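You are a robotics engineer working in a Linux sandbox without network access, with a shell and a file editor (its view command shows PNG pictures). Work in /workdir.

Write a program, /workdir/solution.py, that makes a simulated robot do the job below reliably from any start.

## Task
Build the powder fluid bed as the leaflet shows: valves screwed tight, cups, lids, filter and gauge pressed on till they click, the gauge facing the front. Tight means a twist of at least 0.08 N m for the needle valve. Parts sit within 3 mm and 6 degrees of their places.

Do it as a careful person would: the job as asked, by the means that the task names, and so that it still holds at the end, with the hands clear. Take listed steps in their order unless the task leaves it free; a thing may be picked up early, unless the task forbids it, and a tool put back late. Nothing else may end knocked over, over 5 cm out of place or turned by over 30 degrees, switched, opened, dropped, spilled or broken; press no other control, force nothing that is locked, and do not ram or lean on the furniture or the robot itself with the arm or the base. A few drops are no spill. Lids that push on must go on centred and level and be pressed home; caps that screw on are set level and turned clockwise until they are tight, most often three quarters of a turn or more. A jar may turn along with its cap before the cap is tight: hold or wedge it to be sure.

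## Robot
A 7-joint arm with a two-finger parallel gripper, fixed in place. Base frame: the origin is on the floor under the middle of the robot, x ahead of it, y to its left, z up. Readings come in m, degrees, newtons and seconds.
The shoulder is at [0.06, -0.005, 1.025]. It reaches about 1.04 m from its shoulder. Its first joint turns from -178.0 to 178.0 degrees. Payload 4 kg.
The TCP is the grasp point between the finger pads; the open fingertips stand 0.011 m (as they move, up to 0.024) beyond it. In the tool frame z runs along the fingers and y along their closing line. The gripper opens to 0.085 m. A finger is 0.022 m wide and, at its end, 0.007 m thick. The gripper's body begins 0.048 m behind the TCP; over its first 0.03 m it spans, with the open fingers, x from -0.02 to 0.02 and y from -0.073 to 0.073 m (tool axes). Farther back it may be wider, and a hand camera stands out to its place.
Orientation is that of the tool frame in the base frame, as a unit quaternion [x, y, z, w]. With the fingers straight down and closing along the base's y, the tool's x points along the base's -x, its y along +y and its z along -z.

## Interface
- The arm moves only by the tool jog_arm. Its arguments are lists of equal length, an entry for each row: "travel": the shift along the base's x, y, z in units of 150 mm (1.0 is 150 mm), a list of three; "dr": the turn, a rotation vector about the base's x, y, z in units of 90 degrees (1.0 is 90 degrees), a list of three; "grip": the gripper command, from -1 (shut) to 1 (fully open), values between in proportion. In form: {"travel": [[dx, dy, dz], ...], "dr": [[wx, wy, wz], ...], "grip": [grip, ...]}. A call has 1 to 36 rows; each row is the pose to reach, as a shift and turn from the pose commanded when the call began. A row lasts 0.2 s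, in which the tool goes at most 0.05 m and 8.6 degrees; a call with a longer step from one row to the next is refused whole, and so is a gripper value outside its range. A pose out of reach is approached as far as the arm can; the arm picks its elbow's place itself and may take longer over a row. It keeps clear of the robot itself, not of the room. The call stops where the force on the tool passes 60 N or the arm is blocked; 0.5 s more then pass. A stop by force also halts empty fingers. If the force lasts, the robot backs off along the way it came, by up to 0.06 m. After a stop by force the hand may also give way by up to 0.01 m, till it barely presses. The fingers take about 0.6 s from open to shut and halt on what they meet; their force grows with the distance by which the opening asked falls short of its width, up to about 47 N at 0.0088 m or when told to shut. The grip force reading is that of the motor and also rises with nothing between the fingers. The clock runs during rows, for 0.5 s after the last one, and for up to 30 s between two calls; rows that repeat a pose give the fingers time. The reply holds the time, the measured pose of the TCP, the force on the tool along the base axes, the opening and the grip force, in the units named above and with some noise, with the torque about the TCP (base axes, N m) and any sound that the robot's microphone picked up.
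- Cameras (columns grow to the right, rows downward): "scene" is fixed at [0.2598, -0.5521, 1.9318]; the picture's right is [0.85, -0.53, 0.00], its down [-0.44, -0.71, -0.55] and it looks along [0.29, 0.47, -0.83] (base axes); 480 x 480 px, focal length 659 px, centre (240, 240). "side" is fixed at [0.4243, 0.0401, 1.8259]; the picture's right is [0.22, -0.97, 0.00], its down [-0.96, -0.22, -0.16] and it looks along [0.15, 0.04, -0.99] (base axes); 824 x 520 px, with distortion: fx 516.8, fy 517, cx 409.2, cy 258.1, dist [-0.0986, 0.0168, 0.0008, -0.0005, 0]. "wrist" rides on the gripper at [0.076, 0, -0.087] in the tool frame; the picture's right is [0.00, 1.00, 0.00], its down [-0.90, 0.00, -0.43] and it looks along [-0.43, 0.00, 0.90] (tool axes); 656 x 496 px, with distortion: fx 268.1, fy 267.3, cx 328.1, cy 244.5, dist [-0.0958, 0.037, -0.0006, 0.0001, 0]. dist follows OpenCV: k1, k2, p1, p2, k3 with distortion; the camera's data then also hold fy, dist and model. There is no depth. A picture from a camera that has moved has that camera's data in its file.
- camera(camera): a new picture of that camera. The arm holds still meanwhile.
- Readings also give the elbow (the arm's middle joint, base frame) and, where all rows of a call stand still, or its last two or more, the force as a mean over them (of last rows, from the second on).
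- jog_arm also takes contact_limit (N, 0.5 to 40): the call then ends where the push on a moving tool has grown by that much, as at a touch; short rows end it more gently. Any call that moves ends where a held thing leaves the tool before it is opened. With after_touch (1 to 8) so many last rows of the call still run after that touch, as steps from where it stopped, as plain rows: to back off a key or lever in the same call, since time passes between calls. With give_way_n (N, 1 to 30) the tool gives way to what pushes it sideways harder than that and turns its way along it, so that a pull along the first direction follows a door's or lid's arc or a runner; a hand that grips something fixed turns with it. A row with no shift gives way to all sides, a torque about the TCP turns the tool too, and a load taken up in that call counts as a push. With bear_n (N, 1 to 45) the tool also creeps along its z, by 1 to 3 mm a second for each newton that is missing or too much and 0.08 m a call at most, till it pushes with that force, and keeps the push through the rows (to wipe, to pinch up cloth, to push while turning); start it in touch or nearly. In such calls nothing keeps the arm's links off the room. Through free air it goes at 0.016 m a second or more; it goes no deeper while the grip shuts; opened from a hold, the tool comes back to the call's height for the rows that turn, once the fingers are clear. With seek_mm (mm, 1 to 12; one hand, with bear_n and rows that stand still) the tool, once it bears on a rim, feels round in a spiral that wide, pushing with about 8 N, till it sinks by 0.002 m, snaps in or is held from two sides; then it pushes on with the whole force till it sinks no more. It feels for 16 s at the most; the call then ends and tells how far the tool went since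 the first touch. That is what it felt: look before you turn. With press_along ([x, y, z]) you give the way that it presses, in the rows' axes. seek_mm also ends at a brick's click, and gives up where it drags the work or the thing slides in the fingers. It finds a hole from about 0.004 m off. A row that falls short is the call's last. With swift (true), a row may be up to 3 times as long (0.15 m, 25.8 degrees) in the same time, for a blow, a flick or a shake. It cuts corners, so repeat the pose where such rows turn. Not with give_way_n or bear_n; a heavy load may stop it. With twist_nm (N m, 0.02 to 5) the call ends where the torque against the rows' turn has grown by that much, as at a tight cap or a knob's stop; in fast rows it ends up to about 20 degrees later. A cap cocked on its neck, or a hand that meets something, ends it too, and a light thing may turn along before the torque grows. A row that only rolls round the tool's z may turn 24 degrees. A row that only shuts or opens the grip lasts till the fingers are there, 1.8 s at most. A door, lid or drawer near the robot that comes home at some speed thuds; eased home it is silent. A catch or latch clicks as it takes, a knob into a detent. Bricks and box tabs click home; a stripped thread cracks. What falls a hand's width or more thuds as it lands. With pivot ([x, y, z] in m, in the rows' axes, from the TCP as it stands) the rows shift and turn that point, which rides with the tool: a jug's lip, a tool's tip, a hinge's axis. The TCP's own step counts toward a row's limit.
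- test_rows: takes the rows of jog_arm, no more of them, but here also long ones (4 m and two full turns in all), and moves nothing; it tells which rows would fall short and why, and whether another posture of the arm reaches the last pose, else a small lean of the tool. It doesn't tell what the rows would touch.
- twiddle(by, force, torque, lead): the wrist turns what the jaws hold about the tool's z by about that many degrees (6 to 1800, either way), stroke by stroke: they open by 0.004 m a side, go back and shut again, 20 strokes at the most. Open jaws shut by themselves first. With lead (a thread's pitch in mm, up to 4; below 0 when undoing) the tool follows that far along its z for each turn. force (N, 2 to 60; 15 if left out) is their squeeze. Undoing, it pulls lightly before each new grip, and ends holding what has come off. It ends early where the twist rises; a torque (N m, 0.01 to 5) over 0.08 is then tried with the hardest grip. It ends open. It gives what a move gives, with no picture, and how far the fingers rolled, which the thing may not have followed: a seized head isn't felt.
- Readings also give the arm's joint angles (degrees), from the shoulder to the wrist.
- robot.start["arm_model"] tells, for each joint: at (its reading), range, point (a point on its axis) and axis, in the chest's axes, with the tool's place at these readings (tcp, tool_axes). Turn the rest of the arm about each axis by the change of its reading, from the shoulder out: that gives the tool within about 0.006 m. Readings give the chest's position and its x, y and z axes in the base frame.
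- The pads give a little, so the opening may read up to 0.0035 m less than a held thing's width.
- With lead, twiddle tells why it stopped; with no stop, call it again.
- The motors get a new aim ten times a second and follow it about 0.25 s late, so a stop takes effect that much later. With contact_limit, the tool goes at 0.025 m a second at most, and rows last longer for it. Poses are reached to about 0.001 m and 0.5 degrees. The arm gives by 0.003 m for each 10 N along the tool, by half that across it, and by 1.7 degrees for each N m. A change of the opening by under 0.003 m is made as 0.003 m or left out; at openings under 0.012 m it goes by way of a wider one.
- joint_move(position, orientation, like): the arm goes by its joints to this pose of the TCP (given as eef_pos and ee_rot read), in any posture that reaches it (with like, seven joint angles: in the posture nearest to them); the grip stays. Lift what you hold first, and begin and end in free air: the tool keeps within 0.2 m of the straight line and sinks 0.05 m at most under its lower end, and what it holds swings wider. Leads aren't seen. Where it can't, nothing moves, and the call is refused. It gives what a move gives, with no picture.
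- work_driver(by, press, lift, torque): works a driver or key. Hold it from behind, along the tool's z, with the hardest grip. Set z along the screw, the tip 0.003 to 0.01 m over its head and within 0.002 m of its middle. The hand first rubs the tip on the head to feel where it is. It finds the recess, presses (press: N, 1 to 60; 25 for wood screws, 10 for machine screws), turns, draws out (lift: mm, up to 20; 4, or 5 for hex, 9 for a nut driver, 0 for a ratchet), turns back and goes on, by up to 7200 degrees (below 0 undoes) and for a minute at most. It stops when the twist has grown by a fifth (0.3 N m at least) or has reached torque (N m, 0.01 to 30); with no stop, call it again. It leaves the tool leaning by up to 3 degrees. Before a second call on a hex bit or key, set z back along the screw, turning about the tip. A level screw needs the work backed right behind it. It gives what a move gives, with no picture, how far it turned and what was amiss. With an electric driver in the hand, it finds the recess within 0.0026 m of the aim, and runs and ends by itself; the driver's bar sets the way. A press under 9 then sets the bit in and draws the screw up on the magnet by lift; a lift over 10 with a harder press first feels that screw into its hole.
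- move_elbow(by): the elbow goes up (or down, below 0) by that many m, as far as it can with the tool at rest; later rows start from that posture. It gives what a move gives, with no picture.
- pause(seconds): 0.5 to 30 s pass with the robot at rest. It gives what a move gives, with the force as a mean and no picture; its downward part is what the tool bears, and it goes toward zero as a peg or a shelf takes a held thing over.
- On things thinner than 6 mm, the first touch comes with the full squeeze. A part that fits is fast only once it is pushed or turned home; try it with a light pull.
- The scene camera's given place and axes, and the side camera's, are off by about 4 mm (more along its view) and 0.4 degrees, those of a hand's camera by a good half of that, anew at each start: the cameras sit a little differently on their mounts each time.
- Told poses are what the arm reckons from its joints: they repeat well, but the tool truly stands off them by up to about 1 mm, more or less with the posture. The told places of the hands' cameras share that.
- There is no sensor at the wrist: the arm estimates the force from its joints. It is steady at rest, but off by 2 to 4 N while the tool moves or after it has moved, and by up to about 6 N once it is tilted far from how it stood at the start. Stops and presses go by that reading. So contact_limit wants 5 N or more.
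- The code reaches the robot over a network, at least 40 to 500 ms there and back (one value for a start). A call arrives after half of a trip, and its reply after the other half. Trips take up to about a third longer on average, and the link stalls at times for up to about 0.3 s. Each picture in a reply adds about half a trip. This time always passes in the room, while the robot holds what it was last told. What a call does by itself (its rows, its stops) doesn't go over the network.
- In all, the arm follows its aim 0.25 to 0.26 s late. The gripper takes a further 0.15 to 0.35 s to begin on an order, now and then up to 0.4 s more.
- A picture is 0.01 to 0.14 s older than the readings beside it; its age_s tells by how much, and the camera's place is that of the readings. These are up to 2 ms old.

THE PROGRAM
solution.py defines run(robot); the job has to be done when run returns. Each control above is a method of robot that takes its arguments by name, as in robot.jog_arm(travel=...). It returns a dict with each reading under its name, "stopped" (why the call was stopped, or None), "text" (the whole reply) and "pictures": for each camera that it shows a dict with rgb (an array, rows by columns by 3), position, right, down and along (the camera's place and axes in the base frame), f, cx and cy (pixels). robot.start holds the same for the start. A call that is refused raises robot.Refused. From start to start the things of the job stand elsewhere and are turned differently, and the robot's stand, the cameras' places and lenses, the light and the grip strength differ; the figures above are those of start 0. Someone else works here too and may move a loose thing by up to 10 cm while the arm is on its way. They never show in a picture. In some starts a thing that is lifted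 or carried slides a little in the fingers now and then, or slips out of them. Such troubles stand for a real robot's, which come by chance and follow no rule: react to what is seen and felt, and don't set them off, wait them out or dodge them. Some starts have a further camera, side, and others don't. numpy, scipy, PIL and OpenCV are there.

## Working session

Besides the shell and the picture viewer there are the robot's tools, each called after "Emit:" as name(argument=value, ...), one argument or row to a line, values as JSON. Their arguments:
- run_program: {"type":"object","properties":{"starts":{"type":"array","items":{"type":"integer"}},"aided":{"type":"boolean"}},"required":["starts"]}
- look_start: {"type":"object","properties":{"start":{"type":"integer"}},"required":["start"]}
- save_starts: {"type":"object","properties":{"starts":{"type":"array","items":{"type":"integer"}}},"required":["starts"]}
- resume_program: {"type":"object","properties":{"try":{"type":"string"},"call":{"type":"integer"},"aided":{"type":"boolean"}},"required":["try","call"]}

Start 0 reads:
time: 0.0
eef_pos: [0.4275, 0.1691, 1.0836]
ee_rot: [-0.001, 1.0, 0.0, 0.0]
contact_force: [0.0, 0.0, 0.0]
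wrist_torque: [0.0, 0.0, 0.0]
width: 0.0851
gripper_force: 0.0
joint angles: [1.5, 15.2, -30.8, 84.1, 7.8, 82.8, 147.7]
elbow: [0.1671, -0.0031, 1.432]
chest position: [0.0, 0.0, 1.0247]
chest axes: [[1.0, 0.0, 0.0], [0.0, 1.0, 0.0], [0.0, 0.0, 1.0]]
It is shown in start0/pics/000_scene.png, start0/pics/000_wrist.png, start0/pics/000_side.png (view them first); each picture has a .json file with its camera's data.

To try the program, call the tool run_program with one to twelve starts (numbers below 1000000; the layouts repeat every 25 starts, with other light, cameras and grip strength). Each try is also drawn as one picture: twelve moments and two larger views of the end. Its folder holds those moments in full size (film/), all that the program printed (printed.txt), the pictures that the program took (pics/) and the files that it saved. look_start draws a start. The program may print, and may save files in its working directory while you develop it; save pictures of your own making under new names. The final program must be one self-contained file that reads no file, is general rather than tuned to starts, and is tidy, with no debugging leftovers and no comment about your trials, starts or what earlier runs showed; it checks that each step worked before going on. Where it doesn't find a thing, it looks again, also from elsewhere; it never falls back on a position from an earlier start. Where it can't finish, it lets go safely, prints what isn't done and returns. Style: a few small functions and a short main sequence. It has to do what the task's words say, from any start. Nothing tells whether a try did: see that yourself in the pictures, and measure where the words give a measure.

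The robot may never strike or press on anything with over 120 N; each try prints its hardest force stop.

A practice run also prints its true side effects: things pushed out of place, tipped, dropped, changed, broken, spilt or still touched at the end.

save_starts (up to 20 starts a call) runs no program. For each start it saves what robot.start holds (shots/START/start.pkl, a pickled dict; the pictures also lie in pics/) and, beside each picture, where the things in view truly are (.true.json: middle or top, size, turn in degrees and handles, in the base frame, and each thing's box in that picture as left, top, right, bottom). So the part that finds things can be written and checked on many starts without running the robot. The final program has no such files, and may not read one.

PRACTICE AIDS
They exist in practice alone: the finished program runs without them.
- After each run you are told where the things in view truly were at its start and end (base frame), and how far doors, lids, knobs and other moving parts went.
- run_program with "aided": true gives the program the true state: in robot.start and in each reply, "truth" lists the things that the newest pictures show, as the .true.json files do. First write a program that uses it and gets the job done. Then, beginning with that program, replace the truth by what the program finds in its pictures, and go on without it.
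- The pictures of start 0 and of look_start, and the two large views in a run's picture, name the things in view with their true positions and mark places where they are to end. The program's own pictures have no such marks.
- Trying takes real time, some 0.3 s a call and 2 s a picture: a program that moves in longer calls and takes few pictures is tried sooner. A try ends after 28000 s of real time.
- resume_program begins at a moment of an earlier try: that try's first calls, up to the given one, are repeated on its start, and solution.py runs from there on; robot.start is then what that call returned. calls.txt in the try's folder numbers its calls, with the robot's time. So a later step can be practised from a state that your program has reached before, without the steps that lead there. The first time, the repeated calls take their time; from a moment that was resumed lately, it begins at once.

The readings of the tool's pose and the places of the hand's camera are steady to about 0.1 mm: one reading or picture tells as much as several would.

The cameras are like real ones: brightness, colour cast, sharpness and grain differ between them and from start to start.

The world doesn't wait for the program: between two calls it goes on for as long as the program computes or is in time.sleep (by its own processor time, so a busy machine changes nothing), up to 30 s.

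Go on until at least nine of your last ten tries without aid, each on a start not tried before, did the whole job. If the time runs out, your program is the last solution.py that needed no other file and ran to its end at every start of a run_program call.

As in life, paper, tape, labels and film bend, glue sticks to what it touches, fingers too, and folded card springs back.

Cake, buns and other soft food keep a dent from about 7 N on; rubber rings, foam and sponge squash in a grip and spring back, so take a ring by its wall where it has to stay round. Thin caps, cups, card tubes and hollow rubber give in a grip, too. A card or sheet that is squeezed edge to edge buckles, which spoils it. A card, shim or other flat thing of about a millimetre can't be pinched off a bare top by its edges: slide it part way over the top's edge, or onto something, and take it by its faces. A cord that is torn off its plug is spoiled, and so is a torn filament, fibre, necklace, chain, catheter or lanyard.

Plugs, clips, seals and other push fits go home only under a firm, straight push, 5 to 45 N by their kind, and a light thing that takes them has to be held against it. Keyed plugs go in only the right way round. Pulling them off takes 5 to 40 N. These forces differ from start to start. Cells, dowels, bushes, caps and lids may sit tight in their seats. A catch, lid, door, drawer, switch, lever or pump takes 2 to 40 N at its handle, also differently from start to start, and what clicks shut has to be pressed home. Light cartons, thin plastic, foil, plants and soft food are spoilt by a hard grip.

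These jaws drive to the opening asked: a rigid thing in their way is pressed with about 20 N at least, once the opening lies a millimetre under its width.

```bash
cd /workdir && ls -laR . | head -50 && for f in start0/pics/*.json; do echo $f; cat $f; echo; done; nproc; free -g; python3 -V; pip list 2>/dev/null
```

```text
.:
total 16
drwxr-xr-x  4 agent agent 4096 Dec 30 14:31 .
drwxr-xr-x 22 root  root  4096 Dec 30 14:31 ..
drwxr-xr-x  2 agent agent 4096 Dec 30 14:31 pics
drwxr-xr-x  3 agent agent 4096 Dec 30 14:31 start0

./pics:
total 8
drwxr-xr-x 2 agent agent 4096 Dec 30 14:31 .
drwxr-xr-x 4 agent agent 4096 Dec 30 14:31 ..

./start0:
total 12
drwxr-xr-x 3 agent agent 4096 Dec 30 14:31 .
drwxr-xr-x 4 agent agent 4096 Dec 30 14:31 ..
drwxr-xr-x 2 agent agent 4096 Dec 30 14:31 pics

./start0/pics:
total 1388
drwxr-xr-x 2 agent agent   4096 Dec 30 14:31 .
drwxr-xr-x 3 agent agent   4096 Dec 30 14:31 ..
-rw-r--r-- 1 agent agent    196 Jan  1  1970 000_scene.json
-rw-r--r-- 1 agent agent 353478 Jan  1  1970 000_scene.png
-rw-r--r-- 1 agent agent    277 Jan  1  1970 000_side.json
-rw-r--r-- 1 agent agent 594052 Jan  1  1970 000_side.png
-rw-r--r-- 1 agent agent    272 Jan  1  1970 000_wrist.json
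-rw-r--r-- 1 agent agent 445859 Jan  1  1970 000_wrist.png
start0/pics/000_scene.json
{"position": [0.2598, -0.5521, 1.9318], "right": [0.8467, -0.532, 0.0], "down": [-0.4443, -0.707, -0.5503], "along": [0.2928, 0.4659, -0.835], "f": 659.4, "cx": 240.0, "cy": 240.0, "age_s": 0.106}
start0/pics/000_side.json
{"position": [0.4243, 0.0401, 1.8259], "right": [0.2243, -0.9745, 0.0], "down": [-0.9624, -0.2215, -0.1575], "along": [0.1535, 0.0353, -0.9875], "f": 516.8, "cx": 409.2, "cy": 258.1, "fy": 517.0, "dist": [-0.0986, 0.0168, 0.0008, -0.0005, 0], "model": "radial", "age_s": 0.095}
start0/pics/000_wrist.json
{"position": [0.3511, 0.1688, 1.1707], "right": [-0.0014, 1.0, 0.0004], "down": [0.9022, 0.0011, 0.4312], "along": [0.4312, 0.001, -0.9022], "f": 268.1, "cx": 328.1, "cy": 244.5, "fy": 267.3, "dist": [-0.0958, 0.037, -0.0006, 0.0001, 0], "model": "radial", "age_s": 0.108}
2
               total        used        free      shared  buff/cache   available
Mem:               3           0           3           0           0           3
Swap:              0           0           0
Python 3.13.15
```

View /workdir/start0/pics/000_scene.png

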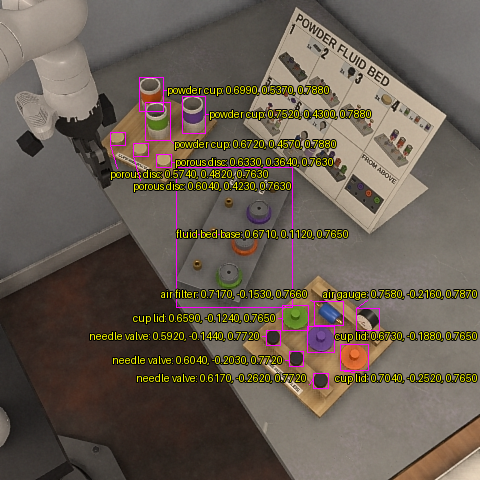

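View /workdir/start0/pics/000_wrist.png

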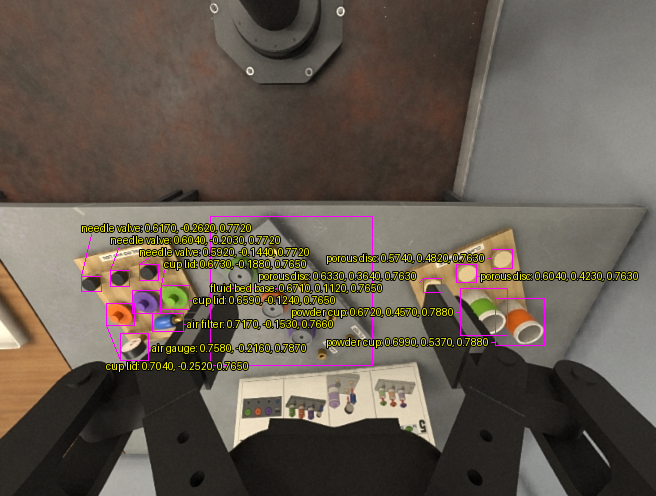

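View /workdir/start0/pics/000_side.png

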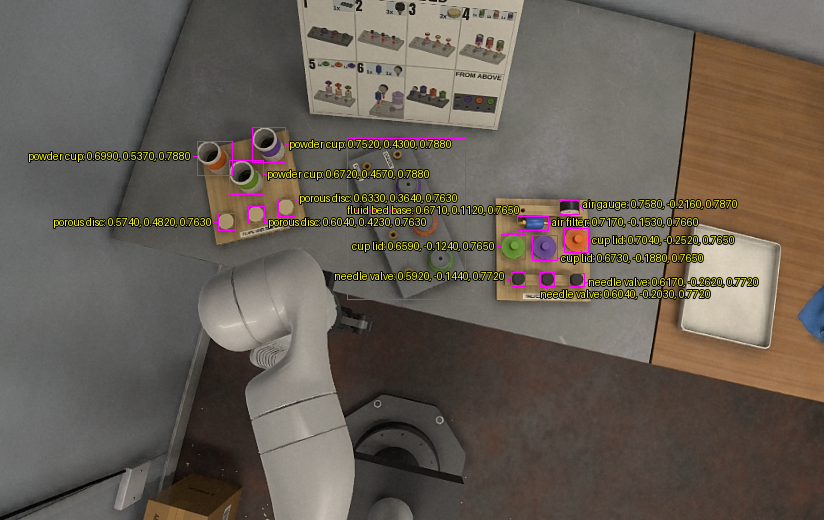

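Emit:
save_starts(
  starts=[0,1,2,3,4,5,6,7,8,9,10,11,12],
)

```text
shots/0: start.pkl, pics/000_scene.true.json, pics/000_wrist.true.json, pics/000_side.true.json
shots/1: start.pkl, pics/000_scene.true.json, pics/000_wrist.true.json, pics/000_side.true.json
shots/2: start.pkl, pics/000_scene.true.json, pics/000_wrist.true.json, pics/000_side.true.json
shots/3: start.pkl, pics/000_scene.true.json, pics/000_wrist.true.json, pics/000_side.true.json
shots/4: start.pkl, pics/000_scene.true.json, pics/000_wrist.true.json, pics/000_side.true.json
shots/5: start.pkl, pics/000_scene.true.json, pics/000_wrist.true.json, pics/000_side.true.json
shots/6: start.pkl, pics/000_scene.true.json, pics/000_wrist.true.json, pics/000_side.true.json
shots/7: start.pkl, pics/000_scene.true.json, pics/000_wrist.true.json, pics/000_side.true.json
shots/8: start.pkl, pics/000_scene.true.json, pics/000_wrist.true.json, pics/000_side.true.json
shots/9: start.pkl, pics/000_scene.true.json, pics/000_wrist.true.json, pics/000_side.true.json
shots/10: start.pkl, pics/000_scene.true.json, pics/000_wrist.true.json, pics/000_side.true.json
shots/11: start.pkl, pics/000_scene.true.json, pics/000_wrist.true.json, pics/000_side.true.json
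shots/12: start.pkl, pics/000_scene.true.json, pics/000_wrist.true.json, pics/000_side.true.json
```

```bash
cd /workdir && ls -R shots | head -40; cat shots/0/pics/*scene.true.json; python3 -c "
import pickle
d=pickle.load(open('shots/0/start.pkl','rb'))
for k,v in d.items():
    if k!='pictures': print(k,':',v)
for k,v in d['pictures'].items(): print(k,{a:(b if a!='rgb' else b.shape) for a,b in v.items()})
import numpy, scipy, cv2, PIL; print(numpy.__version__, scipy.__version__, cv2.__version__, PIL.__version__)
"
```

```text
shots:
0
1
10
11
12
2
3
4
5
6
7
8
9

shots/0:
pics
start.pkl

shots/0/pics:
000_scene.json
000_scene.png
000_scene.true.json
000_side.json
000_side.png
000_side.true.json
000_wrist.json
000_wrist.png
000_wrist.true.json

shots/1:
pics
start.pkl

shots/1/pics:
000_scene.json
000_scene.png
000_scene.true.json
000_side.json
000_side.png
{"time_s": 0.0, "things": [{"name": "fluid bed base", "centre": [0.671, 0.112, 0.765], "size": [0.32, 0.14, 0.05], "yaw": -144.0, "tilt": 0, "foot_top_z": [0.74, 0.79], "box": [176, 167, 292, 307]}, {"name": "porous disc", "centre": [0.574, 0.482, 0.763], "size": [0.034, 0.034, 0.01], "yaw": 27.0, "tilt": 0, "foot_top_z": [0.758, 0.768], "box": [110, 132, 125, 145]}, {"name": "porous disc", "centre": [0.604, 0.423, 0.763], "size": [0.034, 0.034, 0.01], "yaw": 27.0, "tilt": 0, "foot_top_z": [0.758, 0.768], "box": [133, 143, 148, 156]}, {"name": "porous disc", "centre": [0.633, 0.364, 0.763], "size": [0.034, 0.034, 0.01], "yaw": 27.0, "tilt": 0, "foot_top_z": [0.758, 0.768], "box": [156, 154, 171, 167]}, {"name": "powder cup", "centre": [0.752, 0.43, 0.788], "size": [0.051, 0.051, 0.072], "yaw": -63.0, "tilt": 0, "foot_top_z": [0.752, 0.824], "box": [182, 96, 205, 133]}, {"name": "cup lid", "centre": [0.673, -0.188,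 0.765], "size": [0.052, 0.052, 0.027], "yaw": -78.0, "tilt": 0, "foot_top_z": [0.752, 0.779], "box": [307, 326, 334, 352]}, {"name": "needle valve", "centre": [0.592, -0.144, 0.772], "size": [0.026, 0.026, 0.034], "yaw": -78.0, "tilt": 0, "foot_top_z": [0.755, 0.789], "box": [266, 330, 280, 345]}, {"name": "powder cup", "centre": [0.699, 0.537, 0.788], "size": [0.051, 0.051, 0.072], "yaw": -63.0, "tilt": 0, "foot_top_z": [0.752, 0.824], "box": [139, 77, 163, 111]}, {"name": "cup lid", "centre": [0.704, -0.252, 0.765], "size": [0.052, 0.052, 0.027], "yaw": -164.0, "tilt": 0, "foot_top_z": [0.752, 0.779], "box": [340, 344, 368, 370]}, {"name": "needle valve", "centre": [0.604, -0.203, 0.772], "size": [0.026, 0.026, 0.034], "yaw": -78.0, "tilt": 0, "foot_top_z": [0.755, 0.789], "box": [289, 351, 303, 366]}, {"name": "powder cup", "centre": [0.672, 0.457, 0.788], "size": [0.051, 0.051, 0.072], "yaw": -63.0, "tilt": 0, "foot_top_z": [0.752, 0.824], "box": [145, 102, 170, 140]}, {"name": "cup lid", "centre": [0.659, -0.124, 0.765], "size": [0.052, 0.052, 0.027], "yaw": -78.0, "tilt": 0, "foot_top_z": [0.752, 0.779], "box": [282, 305, 308, 330]}, {"name": "needle valve", "centre": [0.617, -0.262, 0.772], "size": [0.026, 0.026, 0.034], "yaw": -78.0, "tilt": 0, "foot_top_z": [0.755, 0.789], "box": [313, 373, 328, 388]}, {"name": "air gauge", "centre": [0.758, -0.216, 0.787], "size": [0.04, 0.02, 0.065], "yaw": -78.0, "tilt": 0, "foot_top_z": [0.755, 0.82], "box": [356, 308, 379, 330]}, {"name": "air filter", "centre": [0.717, -0.153, 0.766], "size": [0.028, 0.028, 0.067], "yaw": -168.0, "tilt": 90, "foot_top_z": [0.752, 0.78], "box": [314, 301, 343, 325]}]}stopped : None
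text : time: 0.0
eef_pos: [0.4275, 0.1691, 1.0836]
ee_rot: [-0.001, 1.0, 0.0, 0.0]
contact_force: [0.0, 0.0, 0.0]
wrist_torque: [0.0, 0.0, 0.0]
width: 0.0851
gripper_force: 0.0
joint angles: [1.5, 15.2, -30.8, 84.1, 7.8, 82.8, 147.7]
elbow: [0.1671, -0.0031, 1.432]
chest position: [0.0, 0.0, 1.0247]
chest axes: [[1.0, 0.0, 0.0], [0.0, 1.0, 0.0], [0.0, 0.0, 1.0]]
time : 0.0
eef_pos : [0.4275, 0.1691, 1.0836]
ee_rot : [-0.001, 1.0, 0.0, 0.0]
contact_force : [0.0, 0.0, 0.0]
wrist_torque : [0.0, 0.0, 0.0]
width : 0.0851
gripper_force : 0.0
joint angles : [1.5, 15.2, -30.8, 84.1, 7.8, 82.8, 147.7]
elbow : [0.1671, -0.0031, 1.432]
chest position : [0.0, 0.0, 1.0247]
chest axes : [[1.0, 0.0, 0.0], [0.0, 1.0, 0.0], [0.0, 0.0, 1.0]]
arm_model : {'at': [1.51, 15.21, -30.78, 84.12, 7.82, 82.78, 147.67], 'range': [[-175.0, 175.0], [-126.0, 126.0], [-175.0, 175.0], [2.0, 145.0], [-175.0, 175.0], [-117.0, 117.0], [-175.0, 175.0]], 'point': [[0.06, 0.0, -0.1284], [0.0601, -0.0054, 0.0], [0.1155, -0.0103, 0.203], [0.1674, -0.0034, 0.4069], [0.3387, 0.1127, 0.3816], [0.4274, 0.1691, 0.3683], [0.4274, 0.1692, 0.2009]], 'axis': [[0.0, 0.0, 1.0], [-0.0264, 0.9997, 0.0], [-0.2623, -0.0069, -0.965], [-0.5163, 0.8458, 0.1343], [-0.8379, -0.5313, 0.1253], [-0.5356, 0.8445, -0.0007], [-0.0006, 0.0004, 1.0]], 'slides': [False, False, False, False, False, False, False], 'tcp': [0.4275, 0.1692, 0.0588], 'tool_axes': [[-1.0, -0.0009, -0.0006], [-0.0009, 1.0, -0.0004], [0.0006, -0.0004, -1.0]]}
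scene {'position': array([ 0.2598, -0.5521,  1.9318]), 'right': array([ 0.8467, -0.532 ,  0.    ]), 'down': array([-0.4443, -0.707 , -0.5503]), 'along': array([ 0.2928,  0.4659, -0.835 ]), 'f': 659.4, 'cx': 240.0, 'cy': 240.0, 'age_s': 0.106, 'rgb': (480, 480, 3)}
wrist {'position': array([0.3511, 0.1688, 1.1707]), 'right': array([-1.4e-03,  1.0e+00,  4.0e-04]), 'down': array([0.9022, 0.0011, 0.4312]), 'along': array([ 0.4312,  0.001 , -0.9022]), 'f': 268.1, 'cx': 328.1, 'cy': 244.5, 'fy': 267.3, 'dist': array([-0.0958,  0.037 , -0.0006,  0.0001,  0.    ]), 'model': 'radial', 'age_s': 0.108, 'rgb': (496, 656, 3)}
side {'position': array([0.4243, 0.0401, 1.8259]), 'right': array([ 0.2243, -0.9745,  0.    ]), 'down': array([-0.9624, -0.2215, -0.1575]), 'along': array([ 0.1535,  0.0353, -0.9875]), 'f': 516.8, 'cx': 409.2, 'cy': 258.1, 'fy': 517.0, 'dist': array([-0.0986,  0.0168,  0.0008, -0.0005,  0.    ]), 'model': 'radial', 'age_s': 0.095, 'rgb': (520, 824, 3)}
2.3.5 1.16.1 4.12.0 12.3.0
```

Emit:
save_starts(
  starts=[13,14,15,16,17,18,19,20,21,22,23,24],
)

```text
shots/13: start.pkl, pics/000_scene.true.json, pics/000_wrist.true.json, pics/000_side.true.json
shots/14: start.pkl, pics/000_scene.true.json, pics/000_wrist.true.json, pics/000_side.true.json
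shots/15: start.pkl, pics/000_scene.true.json, pics/000_wrist.true.json, pics/000_side.true.json
shots/16: start.pkl, pics/000_scene.true.json, pics/000_wrist.true.json, pics/000_side.true.json
shots/17: start.pkl, pics/000_scene.true.json, pics/000_wrist.true.json, pics/000_side.true.json
shots/18: start.pkl, pics/000_scene.true.json, pics/000_wrist.true.json, pics/000_side.true.json
shots/19: start.pkl, pics/000_scene.true.json, pics/000_wrist.true.json, pics/000_side.true.json
shots/20: start.pkl, pics/000_scene.true.json, pics/000_wrist.true.json, pics/000_side.true.json
shots/21: start.pkl, pics/000_scene.true.json, pics/000_wrist.true.json, pics/000_side.true.json
shots/22: start.pkl, pics/000_scene.true.json, pics/000_wrist.true.json, pics/000_side.true.json
shots/23: start.pkl, pics/000_scene.true.json, pics/000_wrist.true.json, pics/000_side.true.json
shots/24: start.pkl, pics/000_scene.true.json, pics/000_wrist.true.json, pics/000_side.true.json
```

```bash
cd /workdir && mkdir -p v && python3 -c "
import cv2, numpy as np
ims=[cv2.imread(f'shots/{i}/pics/000_scene.png') for i in range(12)]
print([i.shape for i in ims])
cv2.imwrite('v/a.png',np.vstack([np.hstack([cv2.resize(i,(480,480)) for i in ims[r*4:r*4+4]]) for r in range(3)]))
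im=cv2.imread('shots/0/pics/000_scene.png')
cv2.imwrite('v/b.png',cv2.resize(im[0:320,160:480],None,fx=4,fy=4,interpolation=cv2.INTER_CUBIC))
"
```

```text
[(480, 480, 3), (480, 480, 3), (480, 480, 3), (480, 480, 3), (480, 480, 3), (480, 480, 3), (480, 480, 3), (480, 480, 3), (480, 480, 3), (480, 480, 3), (480, 480, 3), (480, 480, 3)]
```

View /workdir/v/a.png

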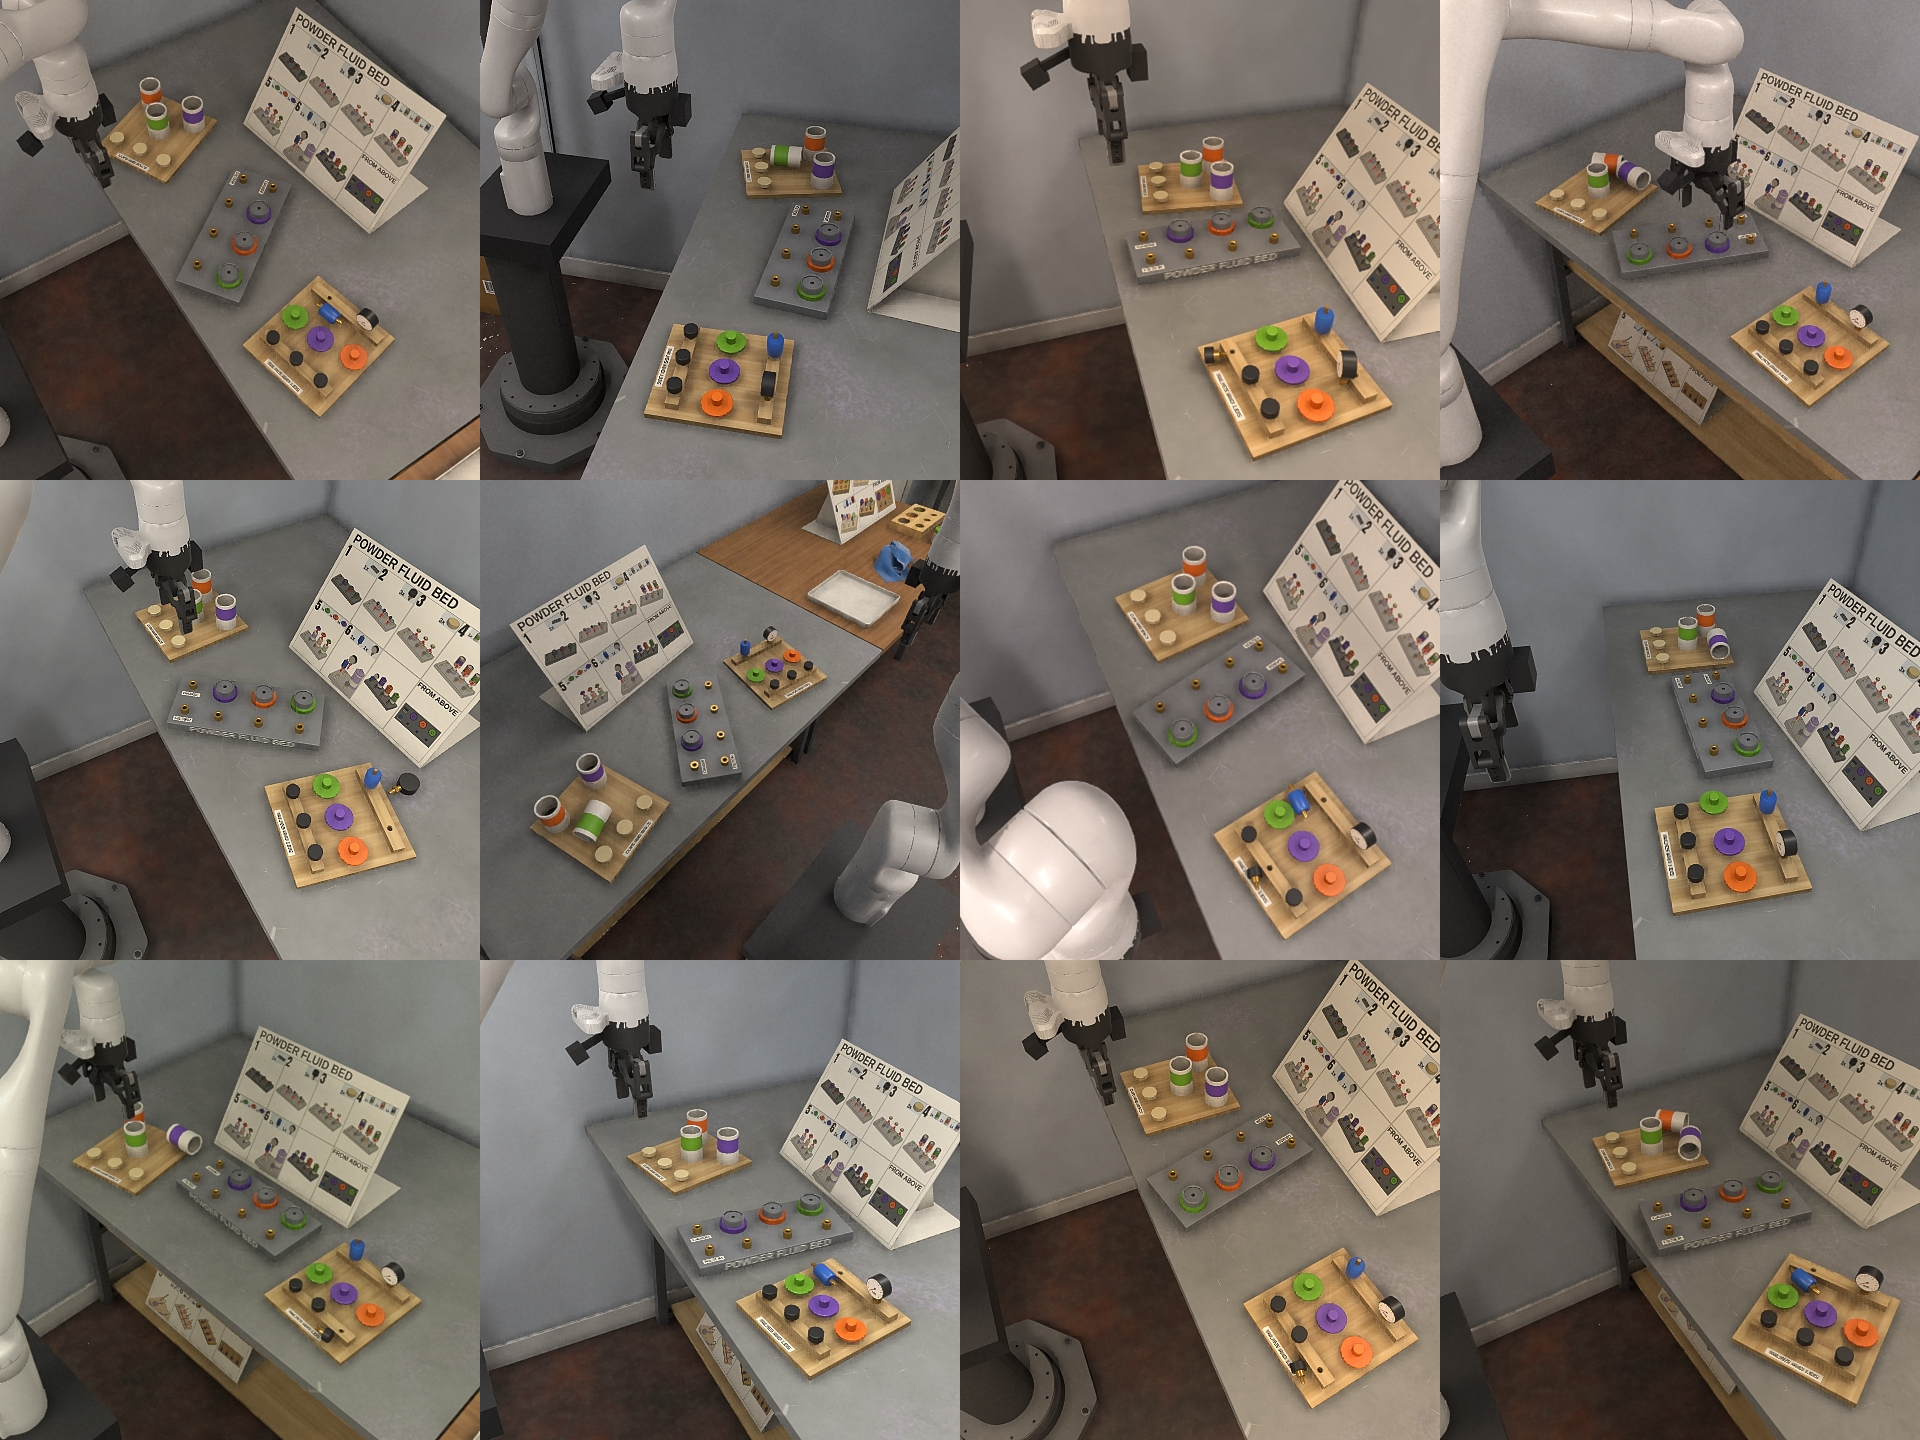

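View /workdir/v/b.png

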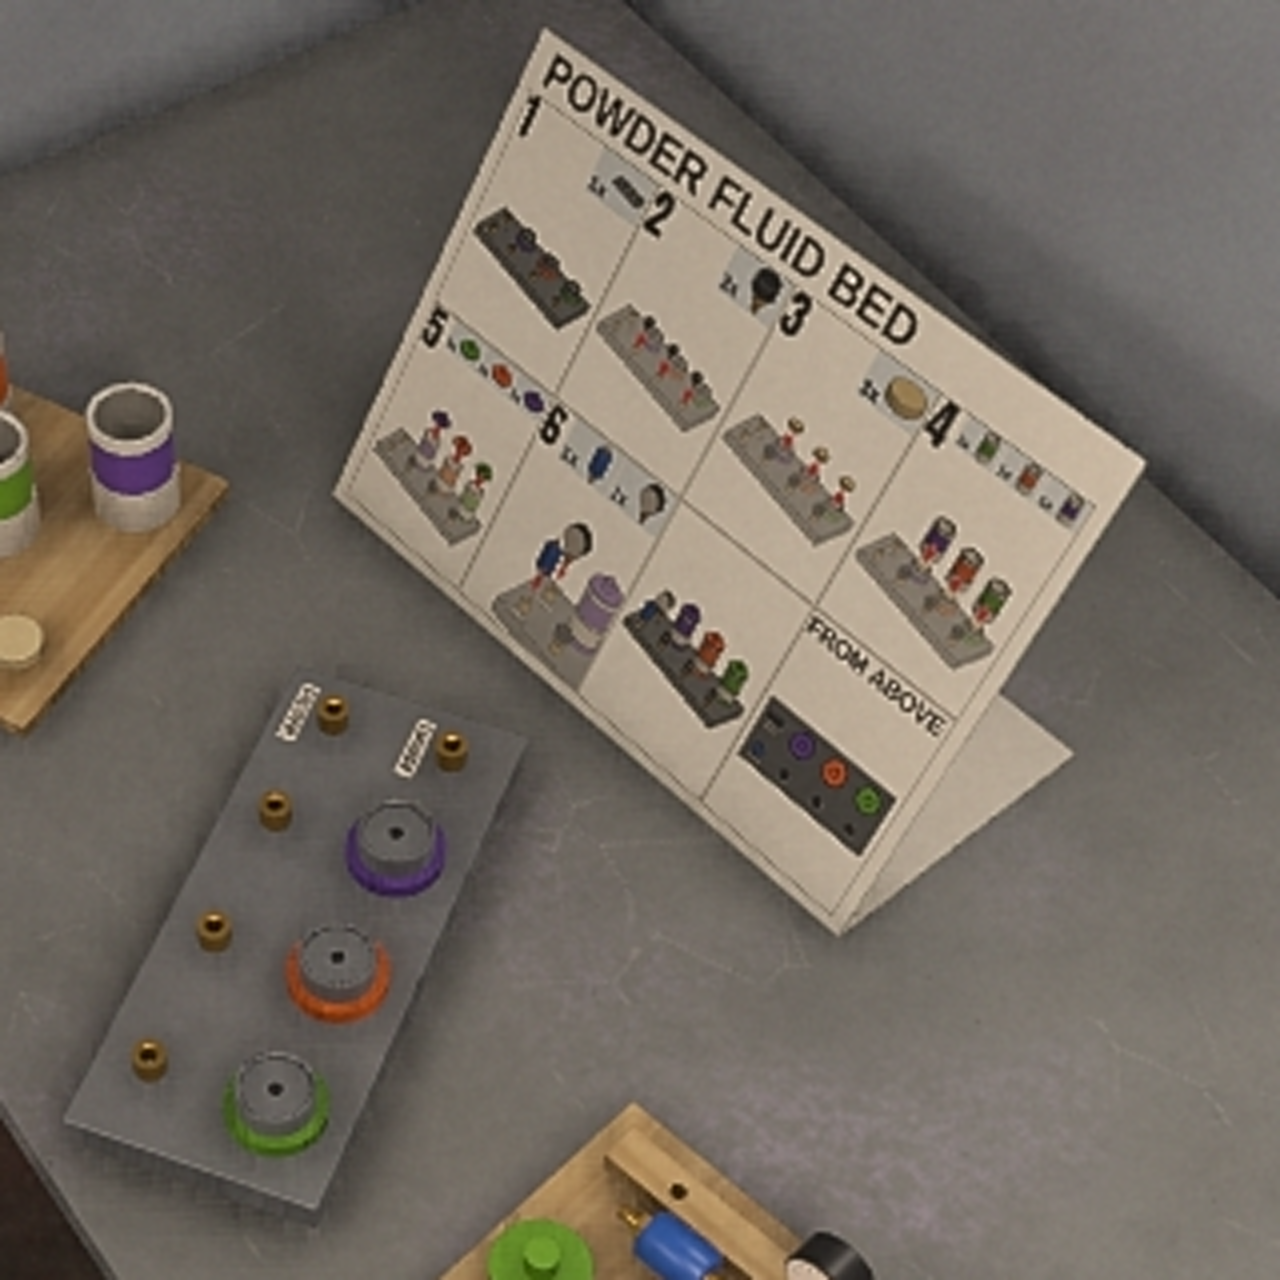

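```bash
cd /workdir && python3 -c "
import cv2, numpy as np
ims=[cv2.imread(f'shots/{i}/pics/000_scene.png') for i in range(12,25)]
ims+= [ims[0]*0]*3
cv2.imwrite('v/a.png',np.vstack([np.hstack([cv2.resize(i,(480,480)) for i in ims[r*4:r*4+4]]) for r in range(4)]))
import json,glob,pickle
for s in range(25):
    T={}
    for f in glob.glob(f'shots/{s}/pics/*.true.json'):
        for t in json.load(open(f))['things']:
            T[(t['name'],tuple(t['centre']))]=t
    d=pickle.load(open(f'shots/{s}/start.pkl','rb'))
    print('---',s,d['eef_pos'],d['ee_rot'],d['joint angles'],list(d['pictures']),len(T),d['chest position'],d['pictures']['wrist']['f'],d['pictures']['wrist']['rgb'].shape)
    for k in sorted(T):
        t=T[k]
        if t['tilt']>3 or 'base' in t['name'] or s<1 or 'gauge' in t['name']: print('   ',t['name'],t['centre'],t['size'],t['yaw'],t['tilt'],t['foot_top_z'],{a:b for a,b in t.items() if a not in ('name','centre','size','yaw','tilt','foot_top_z','box')})
"
```

```text
--- 0 [0.4275, 0.1691, 1.0836] [-0.001, 1.0, 0.0, 0.0] [1.5, 15.2, -30.8, 84.1, 7.8, 82.8, 147.7] ['scene', 'wrist', 'side'] 15 [0.0, 0.0, 1.0247] 268.1 (496, 656, 3)
    air filter [0.717, -0.153, 0.766] [0.028, 0.028, 0.067] -168.0 90 [0.752, 0.78] {}
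    air gauge [0.758, -0.216, 0.787] [0.04, 0.02, 0.065] -78.0 0 [0.755, 0.82] {}
    cup lid [0.659, -0.124, 0.765] [0.052, 0.052, 0.027] -78.0 0 [0.752, 0.779] {}
    cup lid [0.673, -0.188, 0.765] [0.052, 0.052, 0.027] -78.0 0 [0.752, 0.779] {}
    cup lid [0.704, -0.252, 0.765] [0.052, 0.052, 0.027] -164.0 0 [0.752, 0.779] {}
    fluid bed base [0.671, 0.112, 0.765] [0.32, 0.14, 0.05] -144.0 0 [0.74, 0.79] {}
    needle valve [0.592, -0.144, 0.772] [0.026, 0.026, 0.034] -78.0 0 [0.755, 0.789] {}
    needle valve [0.604, -0.203, 0.772] [0.026, 0.026, 0.034] -78.0 0 [0.755, 0.789] {}
    needle valve [0.617, -0.262, 0.772] [0.026, 0.026, 0.034] -78.0 0 [0.755, 0.789] {}
    porous disc [0.574, 0.482, 0.763] [0.034, 0.034, 0.01] 27.0 0 [0.758, 0.768] {}
    porous disc [0.604, 0.423, 0.763] [0.034, 0.034, 0.01] 27.0 0 [0.758, 0.768] {}
    porous disc [0.633, 0.364, 0.763] [0.034, 0.034, 0.01] 27.0 0 [0.758, 0.768] {}
    powder cup [0.672, 0.457, 0.788] [0.051, 0.051, 0.072] -63.0 0 [0.752, 0.824] {}
    powder cup [0.699, 0.537, 0.788] [0.051, 0.051, 0.072] -63.0 0 [0.752, 0.824] {}
    powder cup [0.752, 0.43, 0.788] [0.051, 0.051, 0.072] -63.0 0 [0.752, 0.824] {}
--- 1 [0.466, -0.2797, 1.0749] [0.0, 1.0, 0.0, 0.0] [-17.6, 26.3, 29.1, 69.4, -12.5, 87.3, -135.2] ['scene', 'wrist', 'side'] 16 [0.0, -0.0, 1.0246] 268.1 (496, 656, 3)
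    air gauge [0.679, -0.431, 0.787] [0.04, 0.02, 0.065] -87.0 0 [0.755, 0.82] {}
    fluid bed base [0.696, -0.05, 0.765] [0.32, 0.14, 0.05] -95.0 0 [0.74, 0.79] {}
    powder cup [0.598, 0.279, 0.777] [0.051, 0.051, 0.072] -178.0 91 [0.751, 0.804] {}
--- 2 [0.4427, -0.1567, 1.0652] [0.0, 1.0, 0.001, 0.0] [9.1, 16.5, 42.8, 87.3, -11.4, 80.7, -145.6] ['scene', 'wrist', 'side'] 16 [-0.0001, -0.0001, 1.0247] 268.1 (496, 656, 3)
    air gauge [0.712, -0.402, 0.784] [0.04, 0.02, 0.065] -111.0 0 [0.752, 0.817] {}
    fluid bed base [0.632, -0.028, 0.765] [0.32, 0.14, 0.05] -1.0 0 [0.74, 0.79] {}
    needle valve [0.549, -0.308, 0.767] [0.026, 0.026, 0.034] -127.0 98 [0.748, 0.787] {}
--- 3 [0.5329, -0.1059, 1.0194] [0.001, 1.0, 0.0, 0.0] [13.4, 28.7, 42.8, 79.9, -19.4, 78.9, -150.5] ['scene', 'wrist', 'side'] 16 [-0.0002, 0.0001, 1.0248] 268.1 (496, 656, 3)
    air gauge [0.722, -0.331, 0.787] [0.04, 0.02, 0.065] -95.0 0 [0.755, 0.82] {}
    fluid bed base [0.678, 0.074, 0.765] [0.32, 0.14, 0.05] 149.0 0 [0.74, 0.79] {}
    powder cup [0.729, 0.414, 0.777] [0.051, 0.051, 0.072] -53.0 91 [0.751, 0.804] {}
    powder cup [0.742, 0.333, 0.777] [0.051, 0.051, 0.072] 92.0 91 [0.751, 0.804] {}
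--- 4 [0.5206, 0.1339, 0.9938] [0.0, 1.0, 0.0, 0.0] [-13.5, 34.4, -50.9, 81.8, 26.8, 76.4, 141.3] ['scene', 'wrist', 'side'] 16 [0.0, -0.0, 1.0249] 268.1 (496, 656, 3)
    air gauge [0.796, -0.261, 0.75] [0.04, 0.02, 0.065] 87.0 90 [0.74, 0.76] {}
    fluid bed base [0.62, 0.042, 0.765] [0.32, 0.14, 0.05] -39.0 0 [0.74, 0.79] {}
--- 5 [0.2563, -0.3823, 1.0556] [0.0, 1.0, 0.0, 0.0] [-62.9, 16.7, 0.2, 84.7, -0.1, 78.5, -116.9] ['scene', 'wrist', 'side'] 16 [-0.0002, 0.0001, 1.0248] 268.1 (496, 656, 3)
    air gauge [0.633, -0.427, 0.787] [0.04, 0.02, 0.065] -101.0 0 [0.755, 0.82] {}
    fluid bed base [0.568, -0.08, 0.765] [0.32, 0.14, 0.05] -35.0 0 [0.74, 0.79] {}
    powder cup [0.538, 0.263, 0.777] [0.051, 0.051, 0.072] 115.0 91 [0.751, 0.804] {}
--- 6 [0.2567, -0.3811, 1.0272] [0.0, 1.0, 0.0, 0.0] [-61.4, 17.6, 2.0, 88.9, -0.6, 73.5, -116.5] ['scene', 'wrist', 'side'] 16 [-0.0001, 0.0, 1.0246] 268.1 (496, 656, 3)
    air filter [0.606, -0.223, 0.766] [0.028, 0.028, 0.067] 177.0 90 [0.746, 0.785] {}
    air gauge [0.662, -0.328, 0.787] [0.04, 0.02, 0.065] -80.0 0 [0.755, 0.82] {}
    fluid bed base [0.576, 0.034, 0.765] [0.32, 0.14, 0.05] -165.0 0 [0.74, 0.79] {}
    needle valve [0.48, -0.316, 0.765] [0.026, 0.026, 0.034] -17.0 90 [0.749, 0.78] {}
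--- 7 [0.3623, -0.2819, 1.0461] [0.0, 1.0, 0.001, -0.001] [-38.3, 14.9, 6.5, 89.1, -1.7, 76.2, -135.1] ['scene', 'wrist', 'side'] 16 [-0.0001, 0.0002, 1.0249] 268.1 (496, 656, 3)
    air gauge [0.735, -0.311, 0.787] [0.04, 0.02, 0.065] -89.0 0 [0.755, 0.82] {}
    fluid bed base [0.709, 0.054, 0.765] [0.32, 0.14, 0.05] -87.0 0 [0.74, 0.79] {}
    powder cup [0.771, 0.31, 0.777] [0.051, 0.051, 0.072] -95.0 91 [0.751, 0.804] {}
--- 8 [0.4822, 0.2507, 1.0203] [0.0, 1.0, 0.0, 0.0] [14.8, 28.5, -26.0, 76.6, 12.4, 77.7, 139.3] ['scene', 'wrist', 'side'] 16 [0.0, 0.0, 1.0247] 268.1 (496, 656, 3)
    air gauge [0.691, -0.282, 0.787] [0.04, 0.02, 0.065] -95.0 0 [0.755, 0.82] {}
    fluid bed base [0.673, 0.083, 0.765] [0.32, 0.14, 0.05] -93.0 0 [0.74, 0.79] {}
    needle valve [0.518, -0.262, 0.765] [0.026, 0.026, 0.034] 27.0 90 [0.752, 0.778] {}
    powder cup [0.716, 0.334, 0.777] [0.051, 0.051, 0.072] 92.0 91 [0.751, 0.804] {}
--- 9 [0.4878, 0.1276, 1.0538] [0.0, 1.0, 0.0, 0.0] [-20.5, 31.0, -62.7, 80.3, 27.4, 84.9, 138.9] ['scene', 'wrist', 'side'] 15 [0.0001, -0.0001, 1.0246] 268.1 (496, 656, 3)
    air filter [0.743, -0.111, 0.766] [0.028, 0.028, 0.067] -178.0 90 [0.752, 0.78] {}
    air gauge [0.783, -0.212, 0.787] [0.04, 0.02, 0.065] -83.0 0 [0.755, 0.82] {}
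    fluid bed base [0.717, 0.058, 0.765] [0.32, 0.14, 0.05] -5.0 0 [0.74, 0.79] {}
--- 10 [0.4632, 0.1307, 0.9936] [0.0, 1.0, 0.001, 0.001] [-15.2, 25.7, -48.3, 93.0, 20.1, 70.4, 142.8] ['scene', 'wrist', 'side'] 16 [0.0, 0.0001, 1.0248] 268.1 (496, 656, 3)
    air gauge [0.777, -0.354, 0.787] [0.04, 0.02, 0.065] -83.0 0 [0.755, 0.82] {}
    fluid bed base [0.674, 0.042, 0.765] [0.32, 0.14, 0.05] -167.0 0 [0.74, 0.79] {}
    needle valve [0.601, -0.38, 0.765] [0.026, 0.026, 0.034] -36.0 90 [0.752, 0.778] {}
--- 11 [0.4996, 0.2896, 0.9969] [0.0, 1.0, 0.0, 0.0] [26.4, 32.5, -12.1, 71.9, 6.7, 76.3, 141.7] ['scene', 'wrist', 'side'] 16 [-0.0001, 0.0, 1.0248] 268.1 (496, 656, 3)
    air filter [0.677, -0.098, 0.766] [0.028, 0.028, 0.067] -176.0 90 [0.748, 0.783] {}
    air gauge [0.745, -0.168, 0.787] [0.04, 0.02, 0.065] -65.0 0 [0.755, 0.82] {}
    fluid bed base [0.674, 0.134, 0.765] [0.32, 0.14, 0.05] -12.0 0 [0.74, 0.79] {}
    powder cup [0.726, 0.347, 0.777] [0.051, 0.051, 0.072] 56.0 91 [0.751, 0.804] {}
    powder cup [0.738, 0.448, 0.777] [0.051, 0.051, 0.072] 131.0 91 [0.751, 0.804] {}
--- 12 [0.5408, -0.0526, 0.989] [0.0, 1.0, 0.0, 0.0] [19.4, 29.7, 41.5, 83.9, -20.0, 73.9, -156.1] ['scene', 'wrist', 'side'] 16 [0.0001, -0.0001, 1.0248] 268.1 (496, 656, 3)
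    air filter [0.712, -0.268, 0.766] [0.028, 0.028, 0.067] -176.0 90 [0.748, 0.783] {}
    air gauge [0.746, -0.383, 0.787] [0.04, 0.02, 0.065] -88.0 0 [0.755, 0.82] {}
    fluid bed base [0.682, 0.006, 0.765] [0.32, 0.14, 0.05] -89.0 0 [0.74, 0.79] {}
    powder cup [0.751, 0.36, 0.777] [0.051, 0.051, 0.072] -12.0 91 [0.751, 0.804] {}
    powder cup [0.755, 0.27, 0.777] [0.051, 0.051, 0.072] -109.0 91 [0.751, 0.804] {}
--- 13 [0.4421, 0.1274, 1.0538] [0.0, 1.0, 0.0, 0.0] [-24.6, 24.1, -63.2, 88.4, 21.7, 80.8, 139.9] ['scene', 'wrist', 'side'] 16 [0.0, 0.0002, 1.0248] 268.1 (496, 656, 3)
    air gauge [0.729, -0.397, 0.787] [0.04, 0.02, 0.065] -105.0 0 [0.755, 0.82] {}
    fluid bed base [0.678, 0.004, 0.765] [0.32, 0.14, 0.05] 10.0 0 [0.74, 0.79] {}
    needle valve [0.629, -0.509, 0.753] [0.026, 0.026, 0.034] -21.0 90 [0.736, 0.77] {}
--- 14 [0.2291, -0.4082, 0.993] [0.0, 1.0, 0.0, 0.0] [-66.8, 20.8, 1.2, 90.8, -0.4, 68.4, -111.9] ['scene', 'wrist', 'side'] 15 [0.0001, 0.0, 1.0247] 268.1 (496, 656, 3)
    air gauge [0.654, -0.435, 0.762] [0.04, 0.02, 0.065] 81.0 90 [0.752, 0.772] {}
    fluid bed base [0.624, -0.132, 0.765] [0.32, 0.14, 0.05] 174.0 0 [0.74, 0.79] {}
    powder cup [0.698, 0.145, 0.777] [0.051, 0.051, 0.072] 55.0 91 [0.751, 0.804] {}
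--- 15 [0.3885, 0.268, 0.9902] [0.0, 1.0, 0.0, 0.0] [28.2, 19.6, -14.9, 94.0, 5.4, 67.1, 135.7] ['scene', 'wrist', 'side'] 16 [-0.0001, -0.0, 1.0248] 268.1 (496, 656, 3)
    air gauge [0.762, -0.366, 0.787] [0.04, 0.02, 0.065] -96.0 0 [0.755, 0.82] {}
    fluid bed base [0.754, -0.02, 0.765] [0.32, 0.14, 0.05] -97.0 0 [0.74, 0.79] {}
    needle valve [0.597, -0.264, 0.767] [0.026, 0.026, 0.034] -151.0 99 [0.75, 0.784] {}
    powder cup [0.755, 0.223, 0.777] [0.051, 0.051, 0.072] -75.0 92 [0.75, 0.804] {}
--- 16 [0.4556, -0.0628, 1.0454] [0.0, 1.0, 0.0, 0.0] [118.6, -47.1, 78.5, 93.0, 46.2, 96.2, 141.3] ['scene', 'wrist', 'side'] 16 [0.0, -0.0001, 1.0248] 268.1 (496, 656, 3)
    air gauge [0.707, -0.211, 0.784] [0.04, 0.02, 0.065] 89.0 0 [0.752, 0.817] {}
    fluid bed base [0.634, 0.142, 0.765] [0.32, 0.14, 0.05] -77.0 0 [0.74, 0.79] {}
    needle valve [0.603, -0.172, 0.765] [0.026, 0.026, 0.034] -13.0 90 [0.749, 0.78] {}
--- 17 [0.5051, -0.2009, 1.0379] [0.0, 1.0, 0.0, 0.0] [0.2, 28.1, 40.9, 76.6, -18.2, 81.8, -140.1] ['scene', 'wrist', 'side'] 16 [0.0, 0.0001, 1.0247] 268.1 (496, 656, 3)
    air gauge [0.693, -0.289, 0.787] [0.04, 0.02, 0.065] -96.0 0 [0.755, 0.82] {}
    fluid bed base [0.674, 0.056, 0.765] [0.32, 0.14, 0.05] -89.0 0 [0.74, 0.79] {}
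    needle valve [0.525, -0.239, 0.768] [0.026, 0.026, 0.034] 125.0 102 [0.749, 0.787] {}
    powder cup [0.719, 0.414, 0.777] [0.051, 0.051, 0.072] -94.0 91 [0.751, 0.804] {}
--- 18 [0.5014, -0.0523, 1.0847] [0.0, 1.0, 0.0, 0.0] [14.4, 19.2, 31.3, 78.2, -9.9, 85.3, -163.7] ['scene', 'wrist', 'side'] 16 [0.0001, 0.0001, 1.0247] 268.1 (496, 656, 3)
    air gauge [0.599, -0.362, 0.787] [0.04, 0.02, 0.065] -126.0 0 [0.755, 0.82] {}
    fluid bed base [0.579, 0.094, 0.765] [0.32, 0.14, 0.05] 161.0 0 [0.74, 0.79] {}
--- 19 [0.5158, -0.1713, 0.9901] [0.0, 1.0, 0.0, 0.0] [4.9, 30.1, 41.6, 83.2, -20.2, 74.3, -141.7] ['scene', 'wrist', 'side'] 16 [0.0003, -0.0001, 1.0247] 268.1 (496, 656, 3)
    air gauge [0.9, -0.423, 0.75] [0.04, 0.02, 0.065] -81.0 90 [0.74, 0.76] {}
    fluid bed base [0.623, -0.02, 0.765] [0.32, 0.14, 0.05] 139.0 0 [0.74, 0.79] {}
    powder cup [0.669, 0.212, 0.777] [0.051, 0.051, 0.072] 130.0 91 [0.751, 0.804] {}
--- 20 [0.4579, -0.042, 1.054] [0.0, 1.0, -0.001, 0.001] [121.2, -45.1, 79.6, 91.9, 44.6, 95.9, 140.1] ['scene', 'wrist', 'side'] 16 [-0.0, -0.0, 1.0247] 268.1 (496, 656, 3)
    air gauge [0.692, -0.342, 0.787] [0.04, 0.02, 0.065] -92.0 0 [0.755, 0.82] {}
    fluid bed base [0.617, 0.004, 0.765] [0.32, 0.14, 0.05] -154.0 0 [0.74, 0.79] {}
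    powder cup [0.656, 0.202, 0.777] [0.051, 0.051, 0.072] 125.0 91 [0.751, 0.804] {}
--- 21 [0.5163, 0.0306, 0.9877] [0.0, 1.0, 0.0, -0.001] [-33.7, 37.8, -65.3, 86.9, 34.7, 77.7, 145.6] ['scene', 'wrist', 'side'] 16 [-0.0001, -0.0, 1.0249] 268.1 (496, 656, 3)
    air gauge [0.657, -0.357, 0.787] [0.04, 0.02, 0.065] -74.0 0 [0.755, 0.82] {}
    fluid bed base [0.565, -0.028, 0.765] [0.32, 0.14, 0.05] 137.0 0 [0.74, 0.79] {}
    powder cup [0.632, 0.39, 0.777] [0.051, 0.051, 0.072] -48.0 91 [0.751, 0.804] {}
    powder cup [0.666, 0.283, 0.777] [0.051, 0.051, 0.072] 107.0 91 [0.751, 0.804] {}
--- 22 [0.4696, -0.2743, 1.025] [0.001, 1.0, -0.001, 0.001] [-16.5, 27.3, 28.5, 77.1, -12.9, 78.6, -135.3] ['scene', 'wrist', 'side'] 16 [0.0002, -0.0001, 1.0248] 268.1 (496, 656, 3)
    air gauge [0.681, -0.371, 0.787] [0.04, 0.02, 0.065] -81.0 0 [0.755, 0.82] {}
    fluid bed base [0.627, -0.002, 0.765] [0.32, 0.14, 0.05] -46.0 0 [0.74, 0.79] {}
    powder cup [0.587, 0.318, 0.777] [0.051, 0.051, 0.072] 165.0 91 [0.751, 0.804] {}
    powder cup [0.663, 0.295, 0.777] [0.051, 0.051, 0.072] 70.0 91 [0.751, 0.804] {}
--- 23 [0.4251, 0.1745, 1.0373] [0.001, 1.0, 0.0, 0.0] [-4.7, 18.6, -40.9, 90.7, 12.5, 75.4, 142.0] ['scene', 'wrist', 'side'] 16 [-0.0001, -0.0001, 1.0248] 268.1 (496, 656, 3)
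    air filter [0.733, -0.208, 0.766] [0.028, 0.028, 0.067] 174.0 90 [0.746, 0.786] {}
    air gauge [0.723, -0.284, 0.762] [0.04, 0.02, 0.065] 102.0 90 [0.752, 0.772] {}
    fluid bed base [0.698, 0.032, 0.765] [0.32, 0.14, 0.05] -90.0 0 [0.74, 0.79] {}
    powder cup [0.705, 0.259, 0.777] [0.051, 0.051, 0.072] 100.0 91 [0.751, 0.804] {}
--- 24 [0.4245, -0.1762, 1.0975] [0.001, 1.0, 0.0, 0.001] [0.1, 13.3, 34.2, 83.6, -7.5, 85.3, -146.0] ['scene', 'wrist', 'side'] 15 [-0.0001, 0.0001, 1.0249] 268.1 (496, 656, 3)
    air gauge [0.753, -0.361, 0.787] [0.04, 0.02, 0.065] -91.0 0 [0.755, 0.82] {}
    fluid bed base [0.673, 0.015, 0.765] [0.32, 0.14, 0.05] -159.0 0 [0.74, 0.79] {}
    powder cup [0.761, 0.208, 0.777] [0.051, 0.051, 0.072] -175.0 91 [0.751, 0.804] {}
```

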